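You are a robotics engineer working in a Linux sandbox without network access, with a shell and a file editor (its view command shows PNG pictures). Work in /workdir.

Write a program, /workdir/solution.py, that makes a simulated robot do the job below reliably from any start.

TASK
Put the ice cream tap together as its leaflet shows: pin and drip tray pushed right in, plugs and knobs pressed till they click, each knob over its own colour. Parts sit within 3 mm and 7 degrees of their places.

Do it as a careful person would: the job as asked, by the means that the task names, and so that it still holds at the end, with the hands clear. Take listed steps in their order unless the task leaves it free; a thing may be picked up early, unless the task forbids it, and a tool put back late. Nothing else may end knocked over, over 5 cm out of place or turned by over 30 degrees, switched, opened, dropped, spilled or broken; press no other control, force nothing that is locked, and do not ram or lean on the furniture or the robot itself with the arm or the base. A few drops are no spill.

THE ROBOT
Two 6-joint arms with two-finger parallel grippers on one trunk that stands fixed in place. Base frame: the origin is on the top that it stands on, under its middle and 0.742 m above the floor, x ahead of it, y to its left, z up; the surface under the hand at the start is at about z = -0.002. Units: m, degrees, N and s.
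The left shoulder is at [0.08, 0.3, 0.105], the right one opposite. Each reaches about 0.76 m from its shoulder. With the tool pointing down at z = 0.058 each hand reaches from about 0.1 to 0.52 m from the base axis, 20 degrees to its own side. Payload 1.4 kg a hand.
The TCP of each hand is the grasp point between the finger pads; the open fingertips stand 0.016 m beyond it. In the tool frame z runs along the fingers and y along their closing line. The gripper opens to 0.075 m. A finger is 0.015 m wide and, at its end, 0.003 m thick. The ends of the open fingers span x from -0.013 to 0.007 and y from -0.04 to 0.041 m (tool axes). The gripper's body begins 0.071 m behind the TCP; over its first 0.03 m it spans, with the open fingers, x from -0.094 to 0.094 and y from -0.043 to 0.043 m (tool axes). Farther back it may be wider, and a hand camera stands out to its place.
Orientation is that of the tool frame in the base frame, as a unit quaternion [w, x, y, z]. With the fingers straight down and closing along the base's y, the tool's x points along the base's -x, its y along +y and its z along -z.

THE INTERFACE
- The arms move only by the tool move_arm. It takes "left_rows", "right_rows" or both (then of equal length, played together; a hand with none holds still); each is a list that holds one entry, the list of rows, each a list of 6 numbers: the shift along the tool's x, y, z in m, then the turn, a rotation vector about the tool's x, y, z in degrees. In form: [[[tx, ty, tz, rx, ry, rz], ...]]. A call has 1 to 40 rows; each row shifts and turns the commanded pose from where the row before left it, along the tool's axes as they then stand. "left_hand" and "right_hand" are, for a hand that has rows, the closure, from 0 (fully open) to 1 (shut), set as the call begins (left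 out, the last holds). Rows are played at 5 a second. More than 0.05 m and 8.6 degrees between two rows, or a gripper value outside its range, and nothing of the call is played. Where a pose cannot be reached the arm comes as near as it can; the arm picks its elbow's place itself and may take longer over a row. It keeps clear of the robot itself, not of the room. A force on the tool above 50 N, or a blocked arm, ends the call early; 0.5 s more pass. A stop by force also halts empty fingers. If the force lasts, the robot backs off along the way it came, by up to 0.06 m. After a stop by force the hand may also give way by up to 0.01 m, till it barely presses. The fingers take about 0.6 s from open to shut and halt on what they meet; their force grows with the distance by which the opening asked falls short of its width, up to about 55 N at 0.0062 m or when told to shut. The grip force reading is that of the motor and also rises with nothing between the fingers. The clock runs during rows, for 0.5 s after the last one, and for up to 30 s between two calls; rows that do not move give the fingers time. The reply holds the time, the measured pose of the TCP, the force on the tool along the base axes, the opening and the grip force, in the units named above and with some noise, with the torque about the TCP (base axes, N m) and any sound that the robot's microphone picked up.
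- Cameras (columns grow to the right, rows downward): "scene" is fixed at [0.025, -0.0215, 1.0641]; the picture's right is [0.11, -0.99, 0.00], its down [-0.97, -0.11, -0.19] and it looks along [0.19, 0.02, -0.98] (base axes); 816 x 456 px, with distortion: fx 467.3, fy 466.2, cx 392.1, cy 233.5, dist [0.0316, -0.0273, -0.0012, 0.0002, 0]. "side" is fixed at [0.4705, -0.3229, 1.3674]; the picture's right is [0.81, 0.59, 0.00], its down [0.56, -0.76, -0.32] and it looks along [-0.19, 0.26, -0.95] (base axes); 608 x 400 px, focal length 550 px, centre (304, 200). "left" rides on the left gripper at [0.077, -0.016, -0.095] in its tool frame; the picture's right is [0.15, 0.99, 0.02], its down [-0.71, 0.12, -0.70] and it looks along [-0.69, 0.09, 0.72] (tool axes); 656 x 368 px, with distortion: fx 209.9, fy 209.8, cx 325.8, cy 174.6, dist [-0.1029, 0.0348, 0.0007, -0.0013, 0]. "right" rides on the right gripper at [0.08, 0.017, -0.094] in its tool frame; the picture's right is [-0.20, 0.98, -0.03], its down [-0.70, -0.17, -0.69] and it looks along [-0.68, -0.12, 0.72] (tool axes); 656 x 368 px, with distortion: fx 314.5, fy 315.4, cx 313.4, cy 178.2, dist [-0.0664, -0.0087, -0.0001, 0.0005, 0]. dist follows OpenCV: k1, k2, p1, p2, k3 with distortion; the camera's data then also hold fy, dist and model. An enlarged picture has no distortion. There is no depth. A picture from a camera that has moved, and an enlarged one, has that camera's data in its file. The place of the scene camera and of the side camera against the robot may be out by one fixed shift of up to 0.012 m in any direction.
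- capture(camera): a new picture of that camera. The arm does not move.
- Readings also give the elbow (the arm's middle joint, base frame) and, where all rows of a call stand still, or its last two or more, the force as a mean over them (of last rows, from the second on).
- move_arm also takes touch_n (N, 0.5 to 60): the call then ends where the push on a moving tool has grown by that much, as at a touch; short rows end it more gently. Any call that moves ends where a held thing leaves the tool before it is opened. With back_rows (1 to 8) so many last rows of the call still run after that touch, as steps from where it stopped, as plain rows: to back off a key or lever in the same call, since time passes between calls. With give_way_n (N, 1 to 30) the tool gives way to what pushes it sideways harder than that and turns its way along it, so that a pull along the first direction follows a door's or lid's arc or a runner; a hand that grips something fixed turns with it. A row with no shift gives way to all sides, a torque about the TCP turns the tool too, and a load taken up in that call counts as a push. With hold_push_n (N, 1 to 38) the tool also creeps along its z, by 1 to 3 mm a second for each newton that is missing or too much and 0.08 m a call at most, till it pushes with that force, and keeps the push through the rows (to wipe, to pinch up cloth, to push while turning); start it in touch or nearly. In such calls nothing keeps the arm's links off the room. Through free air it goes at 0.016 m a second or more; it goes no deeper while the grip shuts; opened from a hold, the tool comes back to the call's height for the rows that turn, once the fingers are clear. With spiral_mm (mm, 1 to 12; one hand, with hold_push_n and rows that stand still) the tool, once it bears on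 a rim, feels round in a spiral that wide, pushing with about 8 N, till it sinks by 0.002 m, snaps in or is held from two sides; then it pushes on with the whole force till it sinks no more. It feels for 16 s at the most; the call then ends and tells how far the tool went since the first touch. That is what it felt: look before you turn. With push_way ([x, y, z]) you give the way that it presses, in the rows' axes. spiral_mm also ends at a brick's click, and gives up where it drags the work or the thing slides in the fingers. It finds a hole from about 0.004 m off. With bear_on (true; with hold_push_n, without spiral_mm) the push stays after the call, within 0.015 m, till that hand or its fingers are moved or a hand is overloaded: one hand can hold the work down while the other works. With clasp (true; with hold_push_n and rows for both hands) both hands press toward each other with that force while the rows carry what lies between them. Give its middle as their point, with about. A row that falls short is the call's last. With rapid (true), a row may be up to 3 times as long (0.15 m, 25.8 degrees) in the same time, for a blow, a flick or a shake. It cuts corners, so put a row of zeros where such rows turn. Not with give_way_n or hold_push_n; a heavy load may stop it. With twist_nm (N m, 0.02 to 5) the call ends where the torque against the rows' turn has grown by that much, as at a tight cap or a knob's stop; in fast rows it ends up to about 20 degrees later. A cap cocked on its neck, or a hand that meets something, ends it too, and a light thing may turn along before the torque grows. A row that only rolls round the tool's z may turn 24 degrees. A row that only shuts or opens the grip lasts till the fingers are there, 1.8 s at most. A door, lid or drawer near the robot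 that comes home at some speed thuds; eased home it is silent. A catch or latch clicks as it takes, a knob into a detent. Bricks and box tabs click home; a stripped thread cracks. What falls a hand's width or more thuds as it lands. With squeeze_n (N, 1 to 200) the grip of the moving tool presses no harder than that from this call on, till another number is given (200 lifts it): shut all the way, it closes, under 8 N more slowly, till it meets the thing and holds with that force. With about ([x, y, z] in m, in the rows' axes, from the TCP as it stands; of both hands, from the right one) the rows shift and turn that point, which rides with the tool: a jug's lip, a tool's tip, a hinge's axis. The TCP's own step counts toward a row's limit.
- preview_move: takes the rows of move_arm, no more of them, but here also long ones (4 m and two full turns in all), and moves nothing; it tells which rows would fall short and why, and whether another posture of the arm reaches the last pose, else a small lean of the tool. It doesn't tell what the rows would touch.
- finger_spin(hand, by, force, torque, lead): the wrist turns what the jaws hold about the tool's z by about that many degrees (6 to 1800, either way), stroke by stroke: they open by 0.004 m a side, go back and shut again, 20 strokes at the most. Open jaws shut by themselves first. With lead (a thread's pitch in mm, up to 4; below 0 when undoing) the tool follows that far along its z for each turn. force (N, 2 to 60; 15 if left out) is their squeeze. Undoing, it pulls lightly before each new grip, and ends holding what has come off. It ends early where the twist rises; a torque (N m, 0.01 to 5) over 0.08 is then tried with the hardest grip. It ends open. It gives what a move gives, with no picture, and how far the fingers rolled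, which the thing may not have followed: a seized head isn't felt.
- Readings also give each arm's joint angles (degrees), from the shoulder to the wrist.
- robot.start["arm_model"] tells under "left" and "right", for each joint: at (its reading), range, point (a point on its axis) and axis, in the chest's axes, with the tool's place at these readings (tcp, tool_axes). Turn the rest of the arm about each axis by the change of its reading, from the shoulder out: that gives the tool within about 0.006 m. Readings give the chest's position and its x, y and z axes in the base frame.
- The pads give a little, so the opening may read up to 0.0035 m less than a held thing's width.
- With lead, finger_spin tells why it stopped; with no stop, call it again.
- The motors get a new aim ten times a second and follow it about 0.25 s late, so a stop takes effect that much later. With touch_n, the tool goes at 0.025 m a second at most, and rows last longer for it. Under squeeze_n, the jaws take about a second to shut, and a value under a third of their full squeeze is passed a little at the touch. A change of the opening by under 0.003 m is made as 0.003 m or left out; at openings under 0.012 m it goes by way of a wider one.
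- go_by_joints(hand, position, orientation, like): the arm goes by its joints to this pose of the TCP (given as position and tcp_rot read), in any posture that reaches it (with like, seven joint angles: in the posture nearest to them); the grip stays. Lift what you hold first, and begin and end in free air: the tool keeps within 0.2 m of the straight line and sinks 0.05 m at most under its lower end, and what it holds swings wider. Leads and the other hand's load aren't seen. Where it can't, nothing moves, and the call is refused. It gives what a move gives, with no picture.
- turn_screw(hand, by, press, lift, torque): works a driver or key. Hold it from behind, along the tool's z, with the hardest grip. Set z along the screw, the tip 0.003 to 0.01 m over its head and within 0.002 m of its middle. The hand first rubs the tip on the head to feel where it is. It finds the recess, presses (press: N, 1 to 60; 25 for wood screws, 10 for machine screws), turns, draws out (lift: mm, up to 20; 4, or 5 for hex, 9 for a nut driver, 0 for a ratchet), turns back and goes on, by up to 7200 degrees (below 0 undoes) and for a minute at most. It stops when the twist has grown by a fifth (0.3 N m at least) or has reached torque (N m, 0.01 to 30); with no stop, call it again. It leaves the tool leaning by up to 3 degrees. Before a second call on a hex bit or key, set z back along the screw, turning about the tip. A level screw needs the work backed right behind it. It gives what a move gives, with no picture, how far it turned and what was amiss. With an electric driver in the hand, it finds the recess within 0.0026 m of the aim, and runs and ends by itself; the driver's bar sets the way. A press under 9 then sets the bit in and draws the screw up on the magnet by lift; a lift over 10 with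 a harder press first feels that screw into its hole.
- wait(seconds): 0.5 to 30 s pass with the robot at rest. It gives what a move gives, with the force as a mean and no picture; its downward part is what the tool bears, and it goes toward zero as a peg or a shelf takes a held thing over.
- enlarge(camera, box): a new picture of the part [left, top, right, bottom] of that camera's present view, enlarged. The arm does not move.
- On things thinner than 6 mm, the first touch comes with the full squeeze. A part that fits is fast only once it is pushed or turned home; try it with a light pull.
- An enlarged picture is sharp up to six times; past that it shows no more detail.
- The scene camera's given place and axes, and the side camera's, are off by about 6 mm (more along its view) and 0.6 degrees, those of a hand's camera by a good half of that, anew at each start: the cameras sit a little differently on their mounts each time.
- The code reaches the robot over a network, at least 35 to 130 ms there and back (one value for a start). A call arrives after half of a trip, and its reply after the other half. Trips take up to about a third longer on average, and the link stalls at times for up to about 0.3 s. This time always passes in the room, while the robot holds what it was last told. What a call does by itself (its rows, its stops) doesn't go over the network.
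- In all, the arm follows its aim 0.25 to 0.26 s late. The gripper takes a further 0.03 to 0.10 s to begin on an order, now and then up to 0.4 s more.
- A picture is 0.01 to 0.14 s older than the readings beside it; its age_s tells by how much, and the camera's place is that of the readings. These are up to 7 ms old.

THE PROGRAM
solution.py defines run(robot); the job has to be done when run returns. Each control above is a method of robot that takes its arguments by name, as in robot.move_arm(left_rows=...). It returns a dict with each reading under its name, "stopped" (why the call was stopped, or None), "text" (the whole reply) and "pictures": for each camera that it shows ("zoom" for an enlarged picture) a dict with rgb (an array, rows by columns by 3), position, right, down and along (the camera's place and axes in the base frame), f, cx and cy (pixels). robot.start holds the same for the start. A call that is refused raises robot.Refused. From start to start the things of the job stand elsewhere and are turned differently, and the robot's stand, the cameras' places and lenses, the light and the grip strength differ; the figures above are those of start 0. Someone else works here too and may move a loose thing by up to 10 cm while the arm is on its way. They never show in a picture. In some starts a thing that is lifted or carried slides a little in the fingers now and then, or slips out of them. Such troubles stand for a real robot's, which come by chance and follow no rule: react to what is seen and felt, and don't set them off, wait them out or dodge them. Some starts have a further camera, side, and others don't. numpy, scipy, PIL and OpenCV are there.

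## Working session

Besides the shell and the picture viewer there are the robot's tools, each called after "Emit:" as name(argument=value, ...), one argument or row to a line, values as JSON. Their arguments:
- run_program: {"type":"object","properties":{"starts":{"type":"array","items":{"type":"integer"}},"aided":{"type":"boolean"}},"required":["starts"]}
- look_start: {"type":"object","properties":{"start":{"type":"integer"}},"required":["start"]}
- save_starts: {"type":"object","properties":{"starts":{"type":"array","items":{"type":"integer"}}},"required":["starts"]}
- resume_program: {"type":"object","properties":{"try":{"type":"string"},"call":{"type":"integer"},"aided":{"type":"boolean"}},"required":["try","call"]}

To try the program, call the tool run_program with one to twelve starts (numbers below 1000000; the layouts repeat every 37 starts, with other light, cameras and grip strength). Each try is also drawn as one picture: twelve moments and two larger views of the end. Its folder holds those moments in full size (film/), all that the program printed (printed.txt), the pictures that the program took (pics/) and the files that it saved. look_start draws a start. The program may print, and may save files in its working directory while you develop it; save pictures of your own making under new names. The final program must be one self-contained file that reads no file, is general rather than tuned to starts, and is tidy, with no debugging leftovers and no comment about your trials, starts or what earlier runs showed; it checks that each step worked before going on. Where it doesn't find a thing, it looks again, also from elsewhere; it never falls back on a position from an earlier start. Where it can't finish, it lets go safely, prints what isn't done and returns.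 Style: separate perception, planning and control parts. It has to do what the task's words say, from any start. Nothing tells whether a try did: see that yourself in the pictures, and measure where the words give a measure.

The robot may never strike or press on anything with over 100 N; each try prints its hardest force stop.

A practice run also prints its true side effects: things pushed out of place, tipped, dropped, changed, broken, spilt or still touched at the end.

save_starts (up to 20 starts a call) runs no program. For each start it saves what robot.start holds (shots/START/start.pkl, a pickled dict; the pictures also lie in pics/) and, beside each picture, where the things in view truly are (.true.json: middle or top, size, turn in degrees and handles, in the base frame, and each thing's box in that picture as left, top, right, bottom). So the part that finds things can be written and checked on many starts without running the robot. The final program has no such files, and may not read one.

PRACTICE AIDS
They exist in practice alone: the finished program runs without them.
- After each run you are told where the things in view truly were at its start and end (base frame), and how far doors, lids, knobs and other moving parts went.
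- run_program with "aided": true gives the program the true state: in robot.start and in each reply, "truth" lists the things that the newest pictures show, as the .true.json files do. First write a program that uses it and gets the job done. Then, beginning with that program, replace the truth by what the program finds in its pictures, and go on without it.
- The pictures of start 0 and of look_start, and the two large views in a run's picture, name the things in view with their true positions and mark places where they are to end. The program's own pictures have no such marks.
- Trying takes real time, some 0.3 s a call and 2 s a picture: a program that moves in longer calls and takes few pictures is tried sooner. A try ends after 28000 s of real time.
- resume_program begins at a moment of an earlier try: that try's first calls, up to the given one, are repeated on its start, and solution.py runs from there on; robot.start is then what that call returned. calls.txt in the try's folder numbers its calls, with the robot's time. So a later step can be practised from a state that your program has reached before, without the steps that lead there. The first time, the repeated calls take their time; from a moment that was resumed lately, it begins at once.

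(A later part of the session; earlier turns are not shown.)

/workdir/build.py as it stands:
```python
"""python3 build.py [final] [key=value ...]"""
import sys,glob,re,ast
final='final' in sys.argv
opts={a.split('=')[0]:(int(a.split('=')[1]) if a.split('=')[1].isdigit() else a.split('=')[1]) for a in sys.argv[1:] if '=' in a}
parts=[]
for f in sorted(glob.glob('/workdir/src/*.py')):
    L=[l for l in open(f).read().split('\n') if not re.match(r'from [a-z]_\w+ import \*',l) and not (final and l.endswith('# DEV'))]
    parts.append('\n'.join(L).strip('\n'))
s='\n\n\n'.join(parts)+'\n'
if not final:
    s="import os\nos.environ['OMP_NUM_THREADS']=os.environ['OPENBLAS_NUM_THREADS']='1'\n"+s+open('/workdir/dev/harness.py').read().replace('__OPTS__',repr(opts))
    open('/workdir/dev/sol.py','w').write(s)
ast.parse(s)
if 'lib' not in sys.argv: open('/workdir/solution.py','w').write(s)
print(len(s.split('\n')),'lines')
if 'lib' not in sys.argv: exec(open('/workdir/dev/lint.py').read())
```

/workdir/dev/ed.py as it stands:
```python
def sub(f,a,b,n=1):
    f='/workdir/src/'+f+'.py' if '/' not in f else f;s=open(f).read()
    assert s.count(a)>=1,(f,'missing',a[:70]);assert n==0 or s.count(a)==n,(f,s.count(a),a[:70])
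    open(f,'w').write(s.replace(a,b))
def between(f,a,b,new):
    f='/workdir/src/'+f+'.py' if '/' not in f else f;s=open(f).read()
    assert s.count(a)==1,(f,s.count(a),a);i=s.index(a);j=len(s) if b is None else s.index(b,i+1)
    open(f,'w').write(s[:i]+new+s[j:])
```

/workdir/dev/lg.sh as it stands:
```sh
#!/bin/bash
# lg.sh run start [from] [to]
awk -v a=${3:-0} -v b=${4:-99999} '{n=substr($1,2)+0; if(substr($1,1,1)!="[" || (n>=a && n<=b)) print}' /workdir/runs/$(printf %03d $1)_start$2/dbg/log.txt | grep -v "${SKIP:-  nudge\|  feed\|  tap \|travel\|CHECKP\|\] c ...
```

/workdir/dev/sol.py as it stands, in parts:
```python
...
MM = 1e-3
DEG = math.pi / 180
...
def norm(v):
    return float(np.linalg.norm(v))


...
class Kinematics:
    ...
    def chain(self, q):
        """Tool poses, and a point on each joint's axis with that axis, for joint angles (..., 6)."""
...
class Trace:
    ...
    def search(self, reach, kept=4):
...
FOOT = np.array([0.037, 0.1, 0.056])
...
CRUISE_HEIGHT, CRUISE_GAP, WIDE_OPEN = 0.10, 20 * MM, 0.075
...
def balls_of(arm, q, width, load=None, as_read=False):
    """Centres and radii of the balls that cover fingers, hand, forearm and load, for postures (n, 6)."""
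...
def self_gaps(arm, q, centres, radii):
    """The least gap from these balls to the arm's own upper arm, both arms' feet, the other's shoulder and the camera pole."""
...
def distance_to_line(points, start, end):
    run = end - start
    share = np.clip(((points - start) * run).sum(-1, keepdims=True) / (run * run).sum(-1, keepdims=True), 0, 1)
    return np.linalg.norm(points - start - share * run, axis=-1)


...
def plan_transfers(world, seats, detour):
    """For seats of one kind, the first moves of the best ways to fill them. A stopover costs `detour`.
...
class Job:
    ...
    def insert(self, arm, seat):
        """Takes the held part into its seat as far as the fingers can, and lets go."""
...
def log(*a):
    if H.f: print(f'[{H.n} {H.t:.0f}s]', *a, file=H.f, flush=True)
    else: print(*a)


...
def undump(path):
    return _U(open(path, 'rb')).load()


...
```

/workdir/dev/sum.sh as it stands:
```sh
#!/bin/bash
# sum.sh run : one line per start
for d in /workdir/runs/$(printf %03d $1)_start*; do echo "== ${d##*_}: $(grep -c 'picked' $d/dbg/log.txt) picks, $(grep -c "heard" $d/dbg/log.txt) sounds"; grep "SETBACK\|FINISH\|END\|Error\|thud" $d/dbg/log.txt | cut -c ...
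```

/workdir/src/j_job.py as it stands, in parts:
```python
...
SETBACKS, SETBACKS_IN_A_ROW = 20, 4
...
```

```bash
cd /workdir && grep "^\[39[0-3] " runs/027_start116/dbg/log.txt | grep "nudge\|!!" | cut -c1-220; cat > dev/t_self.py <<'E'
import sys,glob,re; sys.path.insert(0,'/workdir/dev')
from sol import *
job=undump('/workdir/runs/029_start124/dbg/'+sorted(f for f in os.listdir('/workdir/runs/029_start124/dbg') if 'ck' in f)[0]); w=job.world
def gaps(arm,q):
    q=np.atleast_2d(q)*DEG; c,r=balls_of(arm,q,WIDE_OPEN,as_read=True); base=arm.kinematics.base
    col=distance_to_line(c[:,:-6],base*[1,1,0],base*[1,1,1.0])-r[:-6]
    return self_gaps(arm,q,c,r),col.min(1),col.argmin(1)
arm=w.arms[1]; print(arm.kinematics.base, arm.kinematics.chain(np.zeros((1,6)))[1][0,:2])
for q in ([1.39,-22.39,55.53,41.81,-1.82,10.99],[1.51,-24.79,52.63,47.33,-1.89,10.79]): print(gaps(arm,q), len(balls_of(arm,np.zeros((1,6)),0.07)[1]))
qs=[]
for f in glob.glob('/workdir/runs/029_*/dbg/log.txt'):
    for l in open(f):
        m=re.search(r'nudge (\[[^]]*\])',l)
        if m: qs.append(eval(m[1]))
qs=np.array(qs); s,c,k=gaps(arm,qs)
for i in np.argsort(c)[:14]: print(qs[i],s[i].round(4),c[i].round(4),k[i])
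E
python3 build.py lib; python3 dev/t_self.py
```

```text
[392 686s] !! move_arm {'left hand out of reach, approached as far as the arm can': "row 1 (row 1: the arm would meet the robot's body; short by 0.005 m and 0.0 degrees)"}
3042 lines
[ 0.06  -0.3    0.105] [[ 0.06  -0.3    0.105]
 [ 0.08  -0.3    0.105]]
(array([0.005]), array([0.066]), array([70])) 78
(array([0.003]), array([0.063]), array([70])) 78
[-30.92 -47.48  52.82  61.08   5.97 -24.61] -0.0295 0.0263 70
[-31.1  -47.19  51.19  62.5    6.1  -24.41] -0.0268 0.0312 70
[-31.51 -46.8   49.09  64.38   6.19 -24.5 ] -0.0224 0.0386 70
[-56.31 -45.99  53.5   61.09  17.69 -40.3 ] -0.0128 0.0397 70
[-56.53 -46.5   52.2   62.79  18.38 -40.  ] -0.0128 0.04 70
[-31.4  -46.29  48.14  65.1    6.1  -24.81] -0.0196 0.0425 70
[-57.31 -45.51  49.81  64.92  18.77 -41.12] -0.007 0.047 70
[-57.1  -45.21  49.17  65.59  18.   -40.81] -0.0056 0.049 70
[-31.5  -46.39  45.64  66.93   6.2  -24.41] -0.0146 0.0508 70
[-56.8  -46.    46.63  67.63  18.9  -42.1 ] 0.0005 0.0565 70
[-56.1  -45.5   44.27  68.18  17.2  -37.4 ] 0.0001 0.0597 70
[-31.21 -46.    43.23  69.44   6.29 -24.4 ] -0.0102 0.0599 70
[  1.78 -26.4   51.11  50.61  -2.5   11.01] 0.0025 0.0615 70
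[-57.41 -45.01  44.26  70.09  17.89 -40.71] 0.003 0.0626 70
```

```bash
cd /workdir && cat > dev/t_self.py <<'E'
import sys,glob,re; sys.path.insert(0,'/workdir/dev')
from sol import *
def parts(arm,q):
    q=np.atleast_2d(q)*DEG; centres,radii=balls_of(arm,q,WIDE_OPEN,as_read=True); base,joints=arm.kinematics.base, arm.kinematics.chain(q)[1]
    upper = distance_to_line(centres[:, :-6], joints[:, 1:2], joints[:, 2:3]) - 0.044 - radii[:-6]
    bf = np.abs(np.stack([centres[..., 0], np.abs(centres[..., 1]), centres[..., 2]], -1) - np.abs(base) * [1, 1, 0])
    foot=np.linalg.norm(np.maximum(bf - FOOT, 0), axis=-1) - 0.003-radii
    return np.column_stack([upper.min(1)/MM,upper.argmin(1),foot.min(1)/MM,foot.argmin(1)])
rows=[]
for d in sorted(glob.glob('/workdir/runs/029_*/dbg/')):
    w=undump(sorted(glob.glob(d+'*_ck.pkl'))[0]).world
    calls={}
    for l in open(d+'log.txt'):
        m=re.search(r'transfer .*\] (left|right)',l)
        if m: hand=m[1]
        m=re.search(r'nudge (\[[^]]*\])',l)
        if m:
            arm=[a for a in w.arms if a.hand==hand][0]
            rows.append((parts(arm,eval(m[1]))[0],d.split('/')[3],l[:5],m[1]))
for c in (0,2):
    seen=set()
    for r in sorted(rows,key=lambda r:r[0][c]):
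        k=(r[1],r[2][:3])
        if k not in seen and len(seen)<7: seen.add(k); print(r[0].round(1),*r[1:])
    print()
E
python3 dev/t_self.py
```

```text
[ 2.5 70.  52.9 70. ] 029_start124 [700  [1.78, -26.4, 51.11, 50.61, -2.5, 11.01]
[ 3.4 70.  45.4 70. ] 029_start124 [635  [1.6, -23.81, 52.38, 46.9, -2.28, 10.41]
[ 6.  70.  41.6 70. ] 029_start126 [594  [9.89, -15.08, 49.95, 38.94, 1.59, 1.89]
[ 6.4 11.  16.8  0. ] 029_start129 [629  [-6.1, -7.39, 43.61, 78.63, -17.11, -28.4]
[ 6.4 70.  48.8 70. ] 029_start126 [589  [9.9, -15.89, 48.22, 41.62, 1.61, 1.99]
[ 8.2 47.  46.9 44. ] 029_start126 [429  [2.99, -34.71, 55.68, 59.21, -10.81, 49.79]
[ 8.3 70.  64.8 70. ] 029_start149 [172  [-30.92, -47.48, 52.82, 61.08, 5.97, -24.61]

[31.5 69.  12.4 70. ] 029_start127 [505  [23.41, -24.2, 58.69, 39.59, -8.39, 31.3]
[11.9 20.  15.3  0. ] 029_start129 [633  [-6.81, -3.61, 48.6, 68.62, -17.2, -28.49]
[40.6 49.  15.6 45. ] 029_start128 [860  [44.12, -18.11, 56.39, 49.3, 8.21, 98.49]
[ 6.4 11.  16.8  0. ] 029_start129 [629  [-6.1, -7.39, 43.61, 78.63, -17.11, -28.4]
[38.7 49.  20.2 45. ] 029_start128 [859  [44.0, -18.71, 53.98, 52.7, 8.41, 98.3]
[216.3  65.   23.5  29. ] 029_start126 [486  [-84.33, 16.68, 22.85, 4.87, -10.01, 8.01]
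[56.4 70.  27.5 70. ] 029_start148 [639  [-35.61, -11.41, 49.8, 34.81, 5.69, -21.11]
```

```bash
cd /workdir && python3 - <<'E'
import sys; sys.path.insert(0,'dev')
from ed import sub
sub('h_planning','joints[:, 2:3]) - 0.044 - radii','joints[:, 2:3]) - 0.048 - radii')
E
python3 build.py lib; cat > dev/t_tried.py <<'E'
import sys; sys.path.insert(0,'/workdir/dev')
from sol import *
job=undump(sys.argv[1]); w=job.world; w.tried=[]
seats=[s for s in next(st for st in job.steps if not all(s.done for s in st)) if not s.part]
for k in range(4):
    t=plan_transfers(w,seats,2.5)[0]
    print(t.arm.hand,round(t.cost,1),round(math.atan2(-t.grasp[2,0],-t.grasp[2,2])/DEG),t.stopover and len(t.stopover))
    if t.stopover is None: w.tried.append((t.arm,t.grasp))
E
python3 dev/t_tried.py runs/029_start125/dbg/0274_ck.pkl; grep "transfer pin" runs/029_start124/dbg/log.txt | cut -c1-120;  python3 dev/t_tried.py $(ls runs/029_start124/dbg/06[0-3]*_ck.pkl | tail -1); cat runs/02[6-9]_*/dbg/log.txt | grep "transfer.*None" | sed 's/.*\] \(left\|right\) //' | awk '{printf "%d\n",$1}' | sort -n | uniq -c | tr '\n' ';'
```

```text
3042 lines
left 4.3 -50 None
right 6.1 90 1
right 6.1 90 1
right 6.1 90 1
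[629 1032s] transfer pin [-33.   73.3 124.4] right 3.9 lean -70 None
[695 1167s] transfer pin [-33.   73.3 124.4] right 5.5 lean -70 None
[764 1356s] transfer pin [-33.   73.3 124.4] right 8.4 lean -100 (1, array([ 0.291,  0.026, -0.003]), 0.0179892505030543
[793 1407s] transfer pin [-33.   73.3 124.4] right 2.7 lean 90 None
right 5.3 -80 None
right 6.5 -90 1
right 6.5 -90 1
right 6.5 -90 1
    107 0;    154 1;     95 2;     59 3;     27 4;     11 5;     14 6;      2 7;      1 8;
```

```bash
cd /workdir && python3 - <<'E'
import sys; sys.path.insert(0,'dev')
from ed import sub
sub('j_job','SETBACKS, SETBACKS_IN_A_ROW = 20, 4','SETBACKS, SETBACKS_IN_A_ROW = 20, 6')
E
rm -f runs/027_*/dbg/*_{recognise,watch_held,watch_seated}.pkl; python3 build.py && cp -r src /tmp/src_030
```

```text
3042 lines
```

Emit:
run_program(
  starts=[123,125,150,151,152,153,154,155,156,157,158,159],
)

```text
start 123: the program ran to its end; ended at 1427 s after 958 calls; force stops 0; side effects: none; picture: runs/030_start123/film.png
truly, at the start (base frame, m): draw valve middle [0.307, 0.234, 0.038], turned -111.0 degrees; draw lever middle [0.366, -0.393, 0.027], turned -48.0 degrees; draw valve middle [0.501, -0.194, 0.038], turned 45.0 degrees; draw lever middle [0.319, 0.09, 0.027], turned 28.0 degrees; draw valve middle [0.514, -0.1, 0.038], turned 21.0 degrees; draw lever middle [0.438, -0.209, 0.027], turned 118.0 degrees; pivot pin middle [0.422, -0.276, 0.001], turned -171.0 degrees; drip tray middle [0.194, -0.043, 0.004], turned 87.0 degrees; lever knob middle [0.426, 0.089, 0.007], turned 159.0 degrees; lever knob middle [0.196, 0.105, 0.007], turned 48.0 degrees; lever knob middle [0.38, 0.172, 0.007], turned -112.0 degrees; bleed plug middle [0.289, 0.177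, 0.004], turned 49.0 degrees; bleed plug middle [0.48, 0.248, 0.004], turned 175.0 degrees; sump filter middle [0.405, 0.292, 0.024], turned 141.0 degrees; rinse jet middle [0.426, 0.369, 0.002], turned 132.0 degrees; rinse jet middle [0.342, 0.358, 0.002], turned 62.0 degrees
truly, at the end (base frame, m): draw valve middle [0.407, -0.062, 0.101], turned -173.0 degrees; draw lever middle [0.384, -0.12, 0.143], turned -86.0 degrees; draw valve middle [0.411, -0.118, 0.101], turned 17.0 degrees; draw lever middle [0.376, -0.008, 0.143], turned -86.0 degrees; draw valve middle [0.403, -0.006, 0.101], turned 0.0 degrees; draw lever middle [0.381, -0.064, 0.143], turned -86.0 degrees; pivot pin middle [0.374, -0.079, 0.12], turned -86.0 degrees; drip tray middle [0.364, -0.067, 0.012], turned 94.0 degrees; lever knob middle [0.369, -0.008, 0.184], turned -164.0 degrees; lever knob middle [0.373, -0.064, 0.184], turned 94.0 degrees; lever knob middle [0.377, -0.12, 0.184], turned 153.0 degrees; bleed plug middle [0.443, -0.004, 0.108], turned 68.0 degrees; bleed plug middle [0.451, -0.115, 0.108], turned -69.0 degrees; thumb nut middle [0.349, -0.472, 0.094], turned -87.0 degrees; pump cover middle [0.352, -0.53, 0.068], turned -87.0 degrees; roller retainer middle [0.358, -0.53, 0.069], turned -87.0 degrees
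The tap is put together.

start 125: the program ran to its end; ended at 1621 s after 1007 calls; force stops 0; side effects: none; picture: runs/030_start125/film.png
truly, at the start (base frame, m): draw valve middle [0.25, 0.021, 0.038], turned 72.0 degrees; draw lever middle [0.133, 0.155, 0.027], turned -65.0 degrees; draw valve middle [0.294, -0.418, 0.038], turned 11.0 degrees; draw lever middle [0.426, 0.024, 0.027], turned -169.0 degrees; draw valve middle [0.384, -0.309, 0.038], turned 41.0 degrees; draw lever middle [0.378, 0.018, 0.027], turned 17.0 degrees; pivot pin middle [0.425, -0.361, 0.002], turned -166.0 degrees; drip tray middle [0.211, -0.13, 0.006], turned -80.0 degrees; lever knob middle [0.383, 0.102, 0.008], turned -135.0 degrees; lever knob middle [0.141, -0.027, 0.008], turned -32.0 degrees; lever knob middle [0.453, 0.11, 0.008], turned 180.0 degrees; bleed plug middle [0.295, 0.027, 0.006], turned -92.0 degrees; bleed plug middle [0.247, 0.119, 0.006], turned 126.0 degrees; rinse jet middle [0.333, 0.283, 0.005], turned 111.0 degrees; rinse jet middle [0.312, 0.246, 0.005], turned 55.0 degrees; rinse arm middle [0.311, 0.338, 0.007], turned -170.0 degrees
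truly, at the end (base frame, m): draw valve middle [0.414, -0.136, 0.097], turned 33.0 degrees; draw lever middle [0.381, -0.088, 0.137], turned -81.0 degrees; draw valve middle [0.407, -0.083, 0.097], turned 114.0 degrees; draw lever middle [0.39, -0.14, 0.137], turned -81.0 degrees; draw valve middle [0.423, -0.188, 0.097], turned 30.0 degrees; draw lever middle [0.398, -0.191, 0.137], turned -81.0 degrees; pivot pin middle [0.385, -0.154, 0.115], turned -81.0 degrees; drip tray middle [0.374, -0.14, 0.014], turned -81.0 degrees; lever knob middle [0.374, -0.089, 0.177], turned 97.0 degrees; lever knob middle [0.383, -0.141, 0.177], turned 160.0 degrees; lever knob middle [0.391, -0.192, 0.177], turned -96.0 degrees; bleed plug middle [0.445, -0.078, 0.104], turned 77.0 degrees; bleed plug middle [0.461, -0.182, 0.104], turned 72.0 degrees; thumb nut middle [0.314, -0.556, 0.101], turned -80.0 degrees; pump roller middle [0.286, -0.466, 0.008], turned 124.0 degrees; rinse arm middle [0.311, 0.338, 0.007], turned -170.0 degrees
Setback: the plug cannot be seated as it is held
The tap is put together.

start 150: the program ran to its end; ended at 1567 s after 1022 calls; force stops 0; side effects: none; picture: runs/030_start150/film.png
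truly, at the start (base frame, m): draw valve middle [0.161, 0.088, 0.033], turned 163.0 degrees; draw lever middle [0.366, -0.194, 0.023], turned -79.0 degrees; draw valve middle [0.425, -0.192, 0.033], turned 36.0 degrees; draw lever middle [0.13, -0.167, 0.023], turned 35.0 degrees; draw valve middle [0.399, 0.167, 0.033], turned 121.0 degrees; draw lever middle [0.471, 0.059, 0.023], turned -56.0 degrees; pivot pin middle [0.365, -0.243, -0.003], turned -179.0 degrees; drip tray middle [0.146, -0.024, 0.001], turned 177.0 degrees; lever knob middle [0.195, 0.165, 0.003], turned -149.0 degrees; lever knob middle [0.369, 0.206, 0.003], turned -123.0 degrees; lever knob middle [0.342, 0.148, 0.003], turned 159.0 degrees; bleed plug middle [0.155, 0.244, 0.001], turned 155.0 degrees; bleed plug middle [0.237, 0.256, 0.001], turned 37.0 degrees; sump filter middle [0.399, 0.311, 0.021], turned 89.0 degrees; spindle nut middle [0.332, 0.284, 0.0], turned 62.0 degrees; rinse jet middle [0.415, 0.411, 0.0], turned 146.0 degrees
truly, at the end (base frame, m): draw valve middle [0.373, -0.093, 0.095], turned 91.0 degrees; draw lever middle [0.346, -0.038, 0.136], turned -89.0 degrees; draw valve middle [0.372, -0.038, 0.095], turned 23.0 degrees; draw lever middle [0.347, -0.093, 0.136], turned -90.0 degrees; draw valve middle [0.372, 0.017, 0.095], turned -179.0 degrees; draw lever middle [0.345, 0.016, 0.136], turned -89.0 degrees; pivot pin middle [0.339, -0.053, 0.114], turned -89.0 degrees; drip tray middle [0.33, -0.038, 0.009], turned 91.0 degrees; lever knob middle [0.338, 0.016, 0.177], turned -162.0 degrees; lever knob middle [0.339, -0.038, 0.177], turned 121.0 degrees; lever knob middle [0.34, -0.093, 0.177], turned -166.0 degrees; bleed plug middle [0.412, -0.092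, 0.102], turned 72.0 degrees; bleed plug middle [0.411, 0.017, 0.102], turned 84.0 degrees; thumb nut middle [0.218, -0.424, 0.09], turned -54.0 degrees; pump cover middle [0.251, -0.471, 0.065], turned -54.0 degrees; thumb nut middle [0.285, -0.518, 0.09], turned -54.0 degrees
The tap is put together.

start 151: the program ran to its end; ended at 1852 s after 1172 calls; force stops 0; side effects: none; picture: runs/030_start151/film.png
truly, at the start (base frame, m): draw valve middle [0.18, -0.22, 0.038], turned 115.0 degrees; draw lever middle [0.314, 0.131, 0.027], turned 6.0 degrees; draw valve middle [0.277, -0.379, 0.038], turned 42.0 degrees; draw lever middle [0.15, 0.18, 0.027], turned 158.0 degrees; draw valve middle [0.323, 0.231, 0.038], turned 118.0 degrees; draw lever middle [0.421, -0.222, 0.027], turned 83.0 degrees; pivot pin middle [0.359, -0.286, 0.002], turned 160.0 degrees; drip tray middle [0.169, -0.023, 0.005], turned 81.0 degrees; lever knob middle [0.44, 0.054, 0.012], turned 56.0 degrees; lever knob middle [0.509, 0.111, 0.008], turned 129.0 degrees; lever knob middle [0.358, 0.123, 0.008], turned -44.0 degrees; bleed plug middle [0.542, 0.154, 0.005], turned 120.0 degrees; bleed plug middle [0.399, 0.21, 0.005], turned 81.0 degrees; spindle nut middle [0.4, 0.287, 0.005], turned 134.0 degrees; rinse jet middle [0.396, 0.337, 0.004], turned 116.0 degrees; sump filter middle [0.483, 0.267, 0.023], turned 59.0 degrees
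truly, at the end (base frame, m): draw valve middle [0.399, -0.083, 0.101], turned 104.0 degrees; draw lever middle [0.363, -0.132, 0.142], turned -101.0 degrees; draw valve middle [0.388, -0.137, 0.101], turned 87.0 degrees; draw lever middle [0.384, -0.024, 0.142], turned -101.0 degrees; draw valve middle [0.409, -0.028, 0.101], turned 159.0 degrees; draw lever middle [0.374, -0.077, 0.142], turned -101.0 degrees; pivot pin middle [0.364, -0.091, 0.119], turned -101.0 degrees; drip tray middle [0.358, -0.073, 0.013], turned 79.0 degrees; lever knob middle [0.377, -0.023, 0.183], turned 115.0 degrees; lever knob middle [0.366, -0.076, 0.183], turned -74.0 degrees; lever knob middle [0.356, -0.13, 0.183], turned -180.0 degrees; bleed plug middle [0.428, -0.144, 0.107], turned -108.0 degrees; bleed plug middle [0.449, -0.036, 0.107], turned 79.0 degrees; thumb nut middle [0.203, -0.43, 0.102], turned -116.0 degrees; pump cover middle [0.175, -0.485, 0.074], turned -116.0 degrees; roller retainer middle [0.181, -0.488, 0.075], turned -116.0 degrees
Setback: the cocoa knob cannot be seated as it is held
Setback: the fingers missed the berry knob
The tap is put together.

start 152: the program ran to its end; ended at 1981 s after 1191 calls; force stops 0; side effects: none; picture: runs/030_start152/film.png
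truly, at the start (base frame, m): draw valve middle [0.508, -0.162, 0.034], turned -20.0 degrees; draw lever middle [0.252, -0.02, 0.023], turned -81.0 degrees; draw valve middle [0.226, 0.054, 0.034], turned 125.0 degrees; draw lever middle [0.495, -0.123, 0.023], turned 124.0 degrees; draw valve middle [0.379, 0.162, 0.034], turned 127.0 degrees; draw lever middle [0.496, 0.343, 0.023], turned 179.0 degrees; pivot pin middle [0.394, -0.166, -0.001], turned -175.0 degrees; drip tray middle [0.15, 0.034, 0.002], turned 103.0 degrees; lever knob middle [0.442, 0.266, 0.009], turned 108.0 degrees; lever knob middle [0.476, 0.151, 0.004], turned 75.0 degrees; lever knob middle [0.247, 0.144, 0.004], turned 22.0 degrees; bleed plug middle [0.201, 0.215, 0.002], turned 97.0 degrees; bleed plug middle [0.296, 0.294, 0.002], turned 48.0 degrees; sump filter middle [0.371, 0.336, 0.02], turned 86.0 degrees; thumb nut middle [0.293, -0.359, 0.098], turned -74.0 degrees; pump roller middle [0.333, -0.411, 0.052], turned 106.0 degrees
truly, at the end (base frame, m): draw valve middle [0.393, -0.025, 0.094], turned 81.0 degrees; draw lever middle [0.368, -0.028, 0.134], turned -82.0 degrees; draw valve middle [0.385, 0.028, 0.094], turned 5.0 degrees; draw lever middle [0.359, 0.025, 0.134], turned -82.0 degrees; draw valve middle [0.378, 0.081, 0.094], turned -139.0 degrees; draw lever middle [0.352, 0.078, 0.134], turned -82.0 degrees; pivot pin middle [0.355, 0.009, 0.112], turned -82.0 degrees; drip tray middle [0.344, 0.024, 0.01], turned 98.0 degrees; lever knob middle [0.345, 0.077, 0.174], turned 14.0 degrees; lever knob middle [0.353, 0.024, 0.174], turned -135.0 degrees; lever knob middle [0.361, -0.029, 0.174], turned -167.0 degrees; bleed plug middle [0.416, 0.087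, 0.101], turned 156.0 degrees; bleed plug middle [0.431, -0.019, 0.101], turned 119.0 degrees; thumb nut middle [0.293, -0.359, 0.098], turned -74.0 degrees; pump cover middle [0.311, -0.418, 0.071], turned -74.0 degrees; thumb nut middle [0.328, -0.476, 0.098], turned -74.0 degrees
Setback: the right arm was stopped: stopped in row 3 (right hand): the held thing left the tool; the commanded pose is now the measured one
Setback: the plug is not seen in the fingers
The tap is put together.

start 153: the program ran to its end; ended at 1481 s after 992 calls; force stops 0; side effects: none; picture: runs/030_start153/film.png
truly, at the start (base frame, m): draw valve middle [0.268, 0.063, 0.039], turned -87.0 degrees; draw lever middle [0.177, 0.086, 0.029], turned -148.0 degrees; draw valve middle [0.418, -0.158, 0.039], turned -15.0 degrees; draw lever middle [0.46, 0.198, 0.029], turned -114.0 degrees; draw valve middle [0.511, 0.0, 0.039], turned -75.0 degrees; draw lever middle [0.367, 0.129, 0.029], turned -28.0 degrees; pivot pin middle [0.419, -0.242, 0.004], turned -162.0 degrees; drip tray middle [0.271, -0.089, 0.008], turned -78.0 degrees; lever knob middle [0.28, 0.118, 0.01], turned -168.0 degrees; lever knob middle [0.31, 0.156, 0.01], turned -49.0 degrees; lever knob middle [0.454, 0.14, 0.01], turned -131.0 degrees; bleed plug middle [0.243, 0.157, 0.008], turned -11.0 degrees; bleed plug middle [0.389, 0.248, 0.008], turned -32.0 degrees; sump filter middle [0.365, 0.316, 0.024], turned 131.0 degrees; thumb nut middle [0.391, -0.424, 0.101], turned -74.0 degrees; pump roller middle [0.339, -0.316, 0.01], turned 97.0 degrees
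truly, at the end (base frame, m): draw valve middle [0.422, -0.078, 0.098], turned -98.0 degrees; draw lever middle [0.385, -0.033, 0.137], turned -76.0 degrees; draw valve middle [0.409, -0.027, 0.098], turned -87.0 degrees; draw lever middle [0.373, 0.017, 0.137], turned -76.0 degrees; draw valve middle [0.396, 0.023, 0.098], turned 22.0 degrees; draw lever middle [0.398, -0.084, 0.137], turned -76.0 degrees; pivot pin middle [0.382, -0.048, 0.115], turned -76.0 degrees; drip tray middle [0.37, -0.038, 0.015], turned -76.0 degrees; lever knob middle [0.366, 0.016, 0.176], turned 70.0 degrees; lever knob middle [0.378, -0.035, 0.176], turned 163.0 degrees; lever knob middle [0.391, -0.086, 0.176], turned 147.0 degrees; bleed plug middle [0.433, 0.033, 0.104], turned 83.0 degrees; bleed plug middle [0.458, -0.069, 0.104], turned 89.0 degrees; thumb nut middle [0.391, -0.424, 0.101], turned -74.0 degrees; pump cover middle [0.408, -0.482, 0.075], turned -74.0 degrees; roller retainer middle [0.413, -0.48, 0.076], turned -74.0 degrees
The tap is put together.

start 154: the program ran to its end; ended at 1376 s after 916 calls; force stops 0; side effects: none; picture: runs/030_start154/film.png
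truly, at the start (base frame, m): draw valve middle [0.315, 0.082, 0.036], turned -175.0 degrees; draw lever middle [0.547, -0.13, 0.025], turned -30.0 degrees; draw valve middle [0.213, 0.034, 0.036], turned 171.0 degrees; draw lever middle [0.295, 0.147, 0.025], turned -133.0 degrees; draw valve middle [0.31, -0.205, 0.036], turned 178.0 degrees; draw lever middle [0.394, -0.208, 0.025], turned -174.0 degrees; pivot pin middle [0.421, -0.278, 0.0], turned -163.0 degrees; drip tray middle [0.207, -0.159, 0.003], turned -90.0 degrees; lever knob middle [0.254, 0.088, 0.006], turned -118.0 degrees; lever knob middle [0.433, 0.145, 0.006], turned 118.0 degrees; lever knob middle [0.45, 0.254, 0.006], turned 49.0 degrees; bleed plug middle [0.338, 0.193, 0.004], turned -105.0 degrees; bleed plug middle [0.383, 0.22, 0.004], turned -68.0 degrees; sump filter middle [0.433, 0.359, 0.021], turned 116.0 degrees; spindle nut middle [0.317, 0.315, 0.004], turned 109.0 degrees; rinse jet middle [0.367, 0.379, 0.002], turned 95.0 degrees
truly, at the end (base frame, m): draw valve middle [0.41, 0.003, 0.096], turned -161.0 degrees; draw lever middle [0.395, -0.055, 0.136], turned -80.0 degrees; draw valve middle [0.42, -0.05, 0.096], turned 124.0 degrees; draw lever middle [0.385, -0.002, 0.136], turned -79.0 degrees; draw valve middle [0.429, -0.103, 0.096], turned 132.0 degrees; draw lever middle [0.405, -0.108, 0.136], turned -79.0 degrees; pivot pin middle [0.39, -0.07, 0.114], turned -79.0 degrees; drip tray middle [0.379, -0.056, 0.011], turned -80.0 degrees; lever knob middle [0.378, -0.003, 0.176], turned 131.0 degrees; lever knob middle [0.388, -0.056, 0.176], turned 161.0 degrees; lever knob middle [0.398, -0.109, 0.176], turned -170.0 degrees; bleed plug middle [0.468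, -0.096, 0.103], turned 69.0 degrees; bleed plug middle [0.448, 0.01, 0.103], turned 66.0 degrees; thumb nut middle [0.346, -0.437, 0.1], turned -74.0 degrees; pump cover middle [0.363, -0.497, 0.073], turned -74.0 degrees; roller retainer middle [0.369, -0.495, 0.074], turned -74.0 degrees
The tap is put together.

start 155: the program ran to its end; ended at 1785 s after 1134 calls; force stops 0; side effects: none; picture: runs/030_start155/film.png
truly, at the start (base frame, m): draw valve middle [0.129, -0.004, 0.043], turned -144.0 degrees; draw lever middle [0.2, 0.015, 0.031], turned 111.0 degrees; draw valve middle [0.15, -0.068, 0.043], turned -97.0 degrees; draw lever middle [0.381, -0.384, 0.031], turned -70.0 degrees; draw valve middle [0.131, -0.148, 0.043], turned -176.0 degrees; draw lever middle [0.324, 0.089, 0.031], turned -40.0 degrees; pivot pin middle [0.439, -0.314, 0.004], turned -174.0 degrees; drip tray middle [0.253, -0.128, 0.008], turned -80.0 degrees; lever knob middle [0.453, 0.119, 0.01], turned -30.0 degrees; lever knob middle [0.431, 0.072, 0.01], turned -103.0 degrees; lever knob middle [0.355, 0.026, 0.01], turned -89.0 degrees; bleed plug middle [0.27, 0.103, 0.008], turned 82.0 degrees; bleed plug middle [0.403, 0.197, 0.008], turned -25.0 degrees; sump filter middle [0.438, 0.25, 0.025], turned 61.0 degrees; rinse jet middle [0.359, 0.333, 0.006], turned 102.0 degrees; rinse jet middle [0.316, 0.293, 0.006], turned 62.0 degrees
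truly, at the end (base frame, m): draw valve middle [0.423, -0.114, 0.11], turned 163.0 degrees; draw lever middle [0.407, -0.177, 0.154], turned -79.0 degrees; draw valve middle [0.434, -0.172, 0.11], turned 177.0 degrees; draw lever middle [0.396, -0.119, 0.154], turned -79.0 degrees; draw valve middle [0.412, -0.056, 0.11], turned 171.0 degrees; draw lever middle [0.384, -0.061, 0.154], turned -79.0 degrees; pivot pin middle [0.391, -0.136, 0.13], turned -79.0 degrees; drip tray middle [0.378, -0.121, 0.016], turned -79.0 degrees; lever knob middle [0.377, -0.062, 0.199], turned 129.0 degrees; lever knob middle [0.388, -0.12, 0.199], turned 75.0 degrees; lever knob middle [0.399, -0.179, 0.199], turned 135.0 degrees; bleed plug middle [0.454, -0.047, 0.117], turned 101.0 degrees; bleed plug middle [0.476, -0.164, 0.117], turned -77.0 degrees; thumb nut middle [0.332, -0.498, 0.098], turned -46.0 degrees; rinse arm middle [0.307, 0.372, 0.008], turned -170.0 degrees; pump cover middle [0.373, -0.541, 0.072], turned -46.0 degrees
Setback: the plug cannot be seated as it is held
The tap is put together.

start 156: the program ran to its end; ended at 1760 s after 1107 calls; force stops 0; side effects: none; picture: runs/030_start156/film.png
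truly, at the start (base frame, m): draw valve middle [0.234, 0.172, 0.036], turned -51.0 degrees; draw lever middle [0.386, -0.11, 0.025], turned -153.0 degrees; draw valve middle [0.165, -0.172, 0.036], turned -37.0 degrees; draw lever middle [0.39, 0.19, 0.025], turned -123.0 degrees; draw valve middle [0.156, 0.209, 0.036], turned 0.0 degrees; draw lever middle [0.328, -0.262, 0.025], turned 149.0 degrees; pivot pin middle [0.353, -0.157, 0.0], turned 176.0 degrees; drip tray middle [0.165, 0.03, 0.003], turned -73.0 degrees; lever knob middle [0.263, 0.216, 0.006], turned 84.0 degrees; lever knob middle [0.33, 0.246, 0.006], turned -118.0 degrees; lever knob middle [0.178, 0.256, 0.006], turned 1.0 degrees; bleed plug middle [0.294, 0.316, 0.004], turned 20.0 degrees; bleed plug middle [0.498, 0.351, 0.004], turned 0.0 degrees; thumb nut middle [0.224, -0.373, 0.098], turned -75.0 degrees; sump filter middle [0.382, 0.393, 0.022], turned 86.0 degrees; pump roller middle [0.213, -0.315, 0.005], turned 62.0 degrees
truly, at the end (base frame, m): draw valve middle [0.354, 0.03, 0.097], turned -48.0 degrees; draw lever middle [0.321, 0.081, 0.137], turned -81.0 degrees; draw valve middle [0.362, -0.023, 0.097], turned -40.0 degrees; draw lever middle [0.329, 0.026, 0.137], turned -82.0 degrees; draw valve middle [0.346, 0.084, 0.097], turned -2.0 degrees; draw lever middle [0.337, -0.027, 0.137], turned -81.0 degrees; pivot pin middle [0.324, 0.011, 0.115], turned -81.0 degrees; drip tray middle [0.313, 0.025, 0.011], turned -82.0 degrees; lever knob middle [0.314, 0.08, 0.178], turned 130.0 degrees; lever knob middle [0.322, 0.025, 0.178], turned 174.0 degrees; lever knob middle [0.33, -0.028, 0.178], turned 159.0 degrees; bleed plug middle [0.401, -0.017, 0.103],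 turned 173.0 degrees; bleed plug middle [0.385, 0.09, 0.103], turned -138.0 degrees; thumb nut middle [0.224, -0.373, 0.098], turned -75.0 degrees; thumb nut middle [0.255, -0.49, 0.098], turned -75.0 degrees; pump cover middle [0.239, -0.432, 0.071], turned -75.0 degrees
Setback: the plug is not where it was
Setback: the plug is not where it was
The tap is put together.

start 157: the program ran to its end; ended at 1388 s after 959 calls; force stops 0; side effects: none; picture: runs/030_start157/film.png
truly, at the start (base frame, m): draw valve middle [0.193, 0.127, 0.039], turned -1.0 degrees; draw lever middle [0.26, -0.187, 0.028], turned 61.0 degrees; draw valve middle [0.477, 0.285, 0.039], turned -156.0 degrees; draw lever middle [0.516, -0.073, 0.028], turned -33.0 degrees; draw valve middle [0.295, 0.226, 0.039], turned 172.0 degrees; draw lever middle [0.259, 0.027, 0.028], turned 64.0 degrees; pivot pin middle [0.396, -0.213, 0.003], turned -178.0 degrees; drip tray middle [0.139, -0.038, 0.006], turned 71.0 degrees; lever knob middle [0.252, 0.191, 0.009], turned -40.0 degrees; lever knob middle [0.266, 0.102, 0.013], turned 125.0 degrees; lever knob middle [0.389, 0.202, 0.009], turned 47.0 degrees; bleed plug middle [0.231, 0.294, 0.007], turned 102.0 degrees; bleed plug middle [0.378, 0.154, 0.007], turned 165.0 degrees; thumb nut middle [0.317, -0.366, 0.097], turned -86.0 degrees; sump filter middle [0.4, 0.384, 0.026], turned 91.0 degrees; pump roller middle [0.344, -0.423, 0.053], turned 94.0 degrees
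truly, at the end (base frame, m): draw valve middle [0.404, -0.051, 0.102], turned -98.0 degrees; draw lever middle [0.376, 0.004, 0.143], turned -87.0 degrees; draw valve middle [0.402, 0.004, 0.102], turned -132.0 degrees; draw lever middle [0.378, -0.051, 0.143], turned -88.0 degrees; draw valve middle [0.399, 0.059, 0.102], turned -176.0 degrees; draw lever middle [0.374, 0.058, 0.143], turned -87.0 degrees; pivot pin middle [0.369, -0.012, 0.12], turned -87.0 degrees; drip tray middle [0.36, 0.004, 0.014], turned 92.0 degrees; lever knob middle [0.366, 0.058, 0.184], turned 167.0 degrees; lever knob middle [0.369, 0.003, 0.184], turned 177.0 degrees; lever knob middle [0.371, -0.052, 0.184], turned 167.0 degrees; bleed plug middle [0.44, 0.061, 0.108], turned 94.0 degrees; bleed plug middle [0.444, -0.049, 0.108], turned -47.0 degrees; thumb nut middle [0.317, -0.366, 0.097], turned -86.0 degrees; thumb nut middle [0.326, -0.483, 0.097], turned -86.0 degrees; pump cover middle [0.321, -0.425, 0.071], turned -86.0 degrees
The tap is put together.

start 158: the program ran to its end; ended at 1476 s after 1020 calls; force stops 0; side effects: none; picture: runs/030_start158/film.png
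truly, at the start (base frame, m): draw valve middle [0.351, 0.116, 0.035], turned -70.0 degrees; draw lever middle [0.479, 0.104, 0.024], turned -74.0 degrees; draw valve middle [0.151, -0.128, 0.035], turned 50.0 degrees; draw lever middle [0.485, -0.118, 0.024], turned 79.0 degrees; draw valve middle [0.619, 0.206, 0.035], turned 1.0 degrees; draw lever middle [0.196, -0.183, 0.024], turned 85.0 degrees; pivot pin middle [0.326, -0.288, -0.003], turned -169.0 degrees; drip tray middle [0.233, -0.064, 0.001], turned -93.0 degrees; lever knob middle [0.162, 0.005, 0.003], turned -166.0 degrees; lever knob middle [0.481, 0.031, 0.003], turned -50.0 degrees; lever knob middle [0.482, 0.172, 0.003], turned 86.0 degrees; bleed plug middle [0.27, 0.115, 0.001], turned 172.0 degrees; bleed plug middle [0.392, 0.175, 0.001], turned 153.0 degrees; sump filter middle [0.441, 0.26, 0.017], turned 121.0 degrees; rinse jet middle [0.413, 0.33, 0.0], turned 51.0 degrees; spindle nut middle [0.349, 0.307, 0.0], turned 101.0 degrees
truly, at the end (base frame, m): draw valve middle [0.378, -0.144, 0.1], turned -142.0 degrees; draw lever middle [0.362, -0.026, 0.143], turned -95.0 degrees; draw valve middle [0.384, -0.087, 0.1], turned 21.0 degrees; draw lever middle [0.357, -0.084, 0.143], turned -95.0 degrees; draw valve middle [0.389, -0.029, 0.1], turned -10.0 degrees; draw lever middle [0.351, -0.142, 0.143], turned -95.0 degrees; pivot pin middle [0.348, -0.099, 0.119], turned -95.0 degrees; drip tray middle [0.34, -0.081, 0.009], turned -95.0 degrees; lever knob middle [0.354, -0.025, 0.186], turned 130.0 degrees; lever knob middle [0.349, -0.083, 0.186], turned 129.0 degrees; lever knob middle [0.344, -0.141, 0.186], turned 162.0 degrees; bleed plug middle [0.43, -0.033, 0.107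], turned 86.0 degrees; bleed plug middle [0.42, -0.147, 0.107], turned -104.0 degrees; thumb nut middle [0.123, -0.44, 0.095], turned -50.0 degrees; thumb nut middle [0.202, -0.533, 0.095], turned -50.0 degrees; pump cover middle [0.162, -0.486, 0.068], turned -50.0 degrees
The tap is put together.

start 159: the program ran to its end; ended at 1802 s after 1143 calls; force stops 0; side effects: none; picture: runs/030_start159/film.png
truly, at the start (base frame, m): draw valve middle [0.446, 0.146, 0.035], turned -4.0 degrees; draw lever middle [0.471, -0.184, 0.025], turned 84.0 degrees; draw valve middle [0.308, 0.084, 0.035], turned -51.0 degrees; draw lever middle [0.382, 0.203, 0.025], turned 104.0 degrees; draw valve middle [0.405, -0.187, 0.035], turned -138.0 degrees; draw lever middle [0.266, -0.264, 0.025], turned 132.0 degrees; pivot pin middle [0.418, -0.242, 0.001], turned -170.0 degrees; drip tray middle [0.175, -0.005, 0.004], turned -49.0 degrees; lever knob middle [0.342, 0.15, 0.006], turned -64.0 degrees; lever knob middle [0.401, 0.13, 0.006], turned -93.0 degrees; lever knob middle [0.288, 0.155, 0.006], turned 125.0 degrees; bleed plug middle [0.21, 0.255, 0.004], turned 159.0 degrees; bleed plug middle [0.426, 0.268, 0.004], turned -36.0 degrees; spindle nut middle [0.334, 0.319, 0.004], turned 145.0 degrees; sump filter middle [0.411, 0.384, 0.024], turned 133.0 degrees; pump roller middle [0.292, -0.305, 0.005], turned 51.0 degrees
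truly, at the end (base frame, m): draw valve middle [0.387, 0.027, 0.095], turned 57.0 degrees; draw lever middle [0.374, -0.03, 0.134], turned -78.0 degrees; draw valve middle [0.41, -0.076, 0.095], turned -136.0 degrees; draw lever middle [0.362, 0.021, 0.134], turned -77.0 degrees; draw valve middle [0.398, -0.025, 0.095], turned 180.0 degrees; draw lever middle [0.386, -0.081, 0.134], turned -77.0 degrees; pivot pin middle [0.37, -0.046, 0.112], turned -77.0 degrees; drip tray middle [0.359, -0.034, 0.011], turned -77.0 degrees; lever knob middle [0.355, 0.019, 0.173], turned 132.0 degrees; lever knob middle [0.367, -0.032, 0.173], turned 114.0 degrees; lever knob middle [0.379, -0.083, 0.173], turned -157.0 degrees; bleed plug middle [0.447, -0.068, 0.101], turned 73.0 degrees; bleed plug middle [0.424, 0.035, 0.101], turned 66.0 degrees; thumb nut middle [0.279, -0.446, 0.094], turned -17.0 degrees; pump cover middle [0.334, -0.464, 0.068], turned -17.0 degrees; roller retainer middle [0.336, -0.458, 0.069], turned -18.0 degrees
Setback: the cocoa knob is not where it was
Setback: the left arm was stopped: stopped in row 17 (left hand): the held thing left the tool; the commanded pose is now the measured one
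The tap is put together.
```

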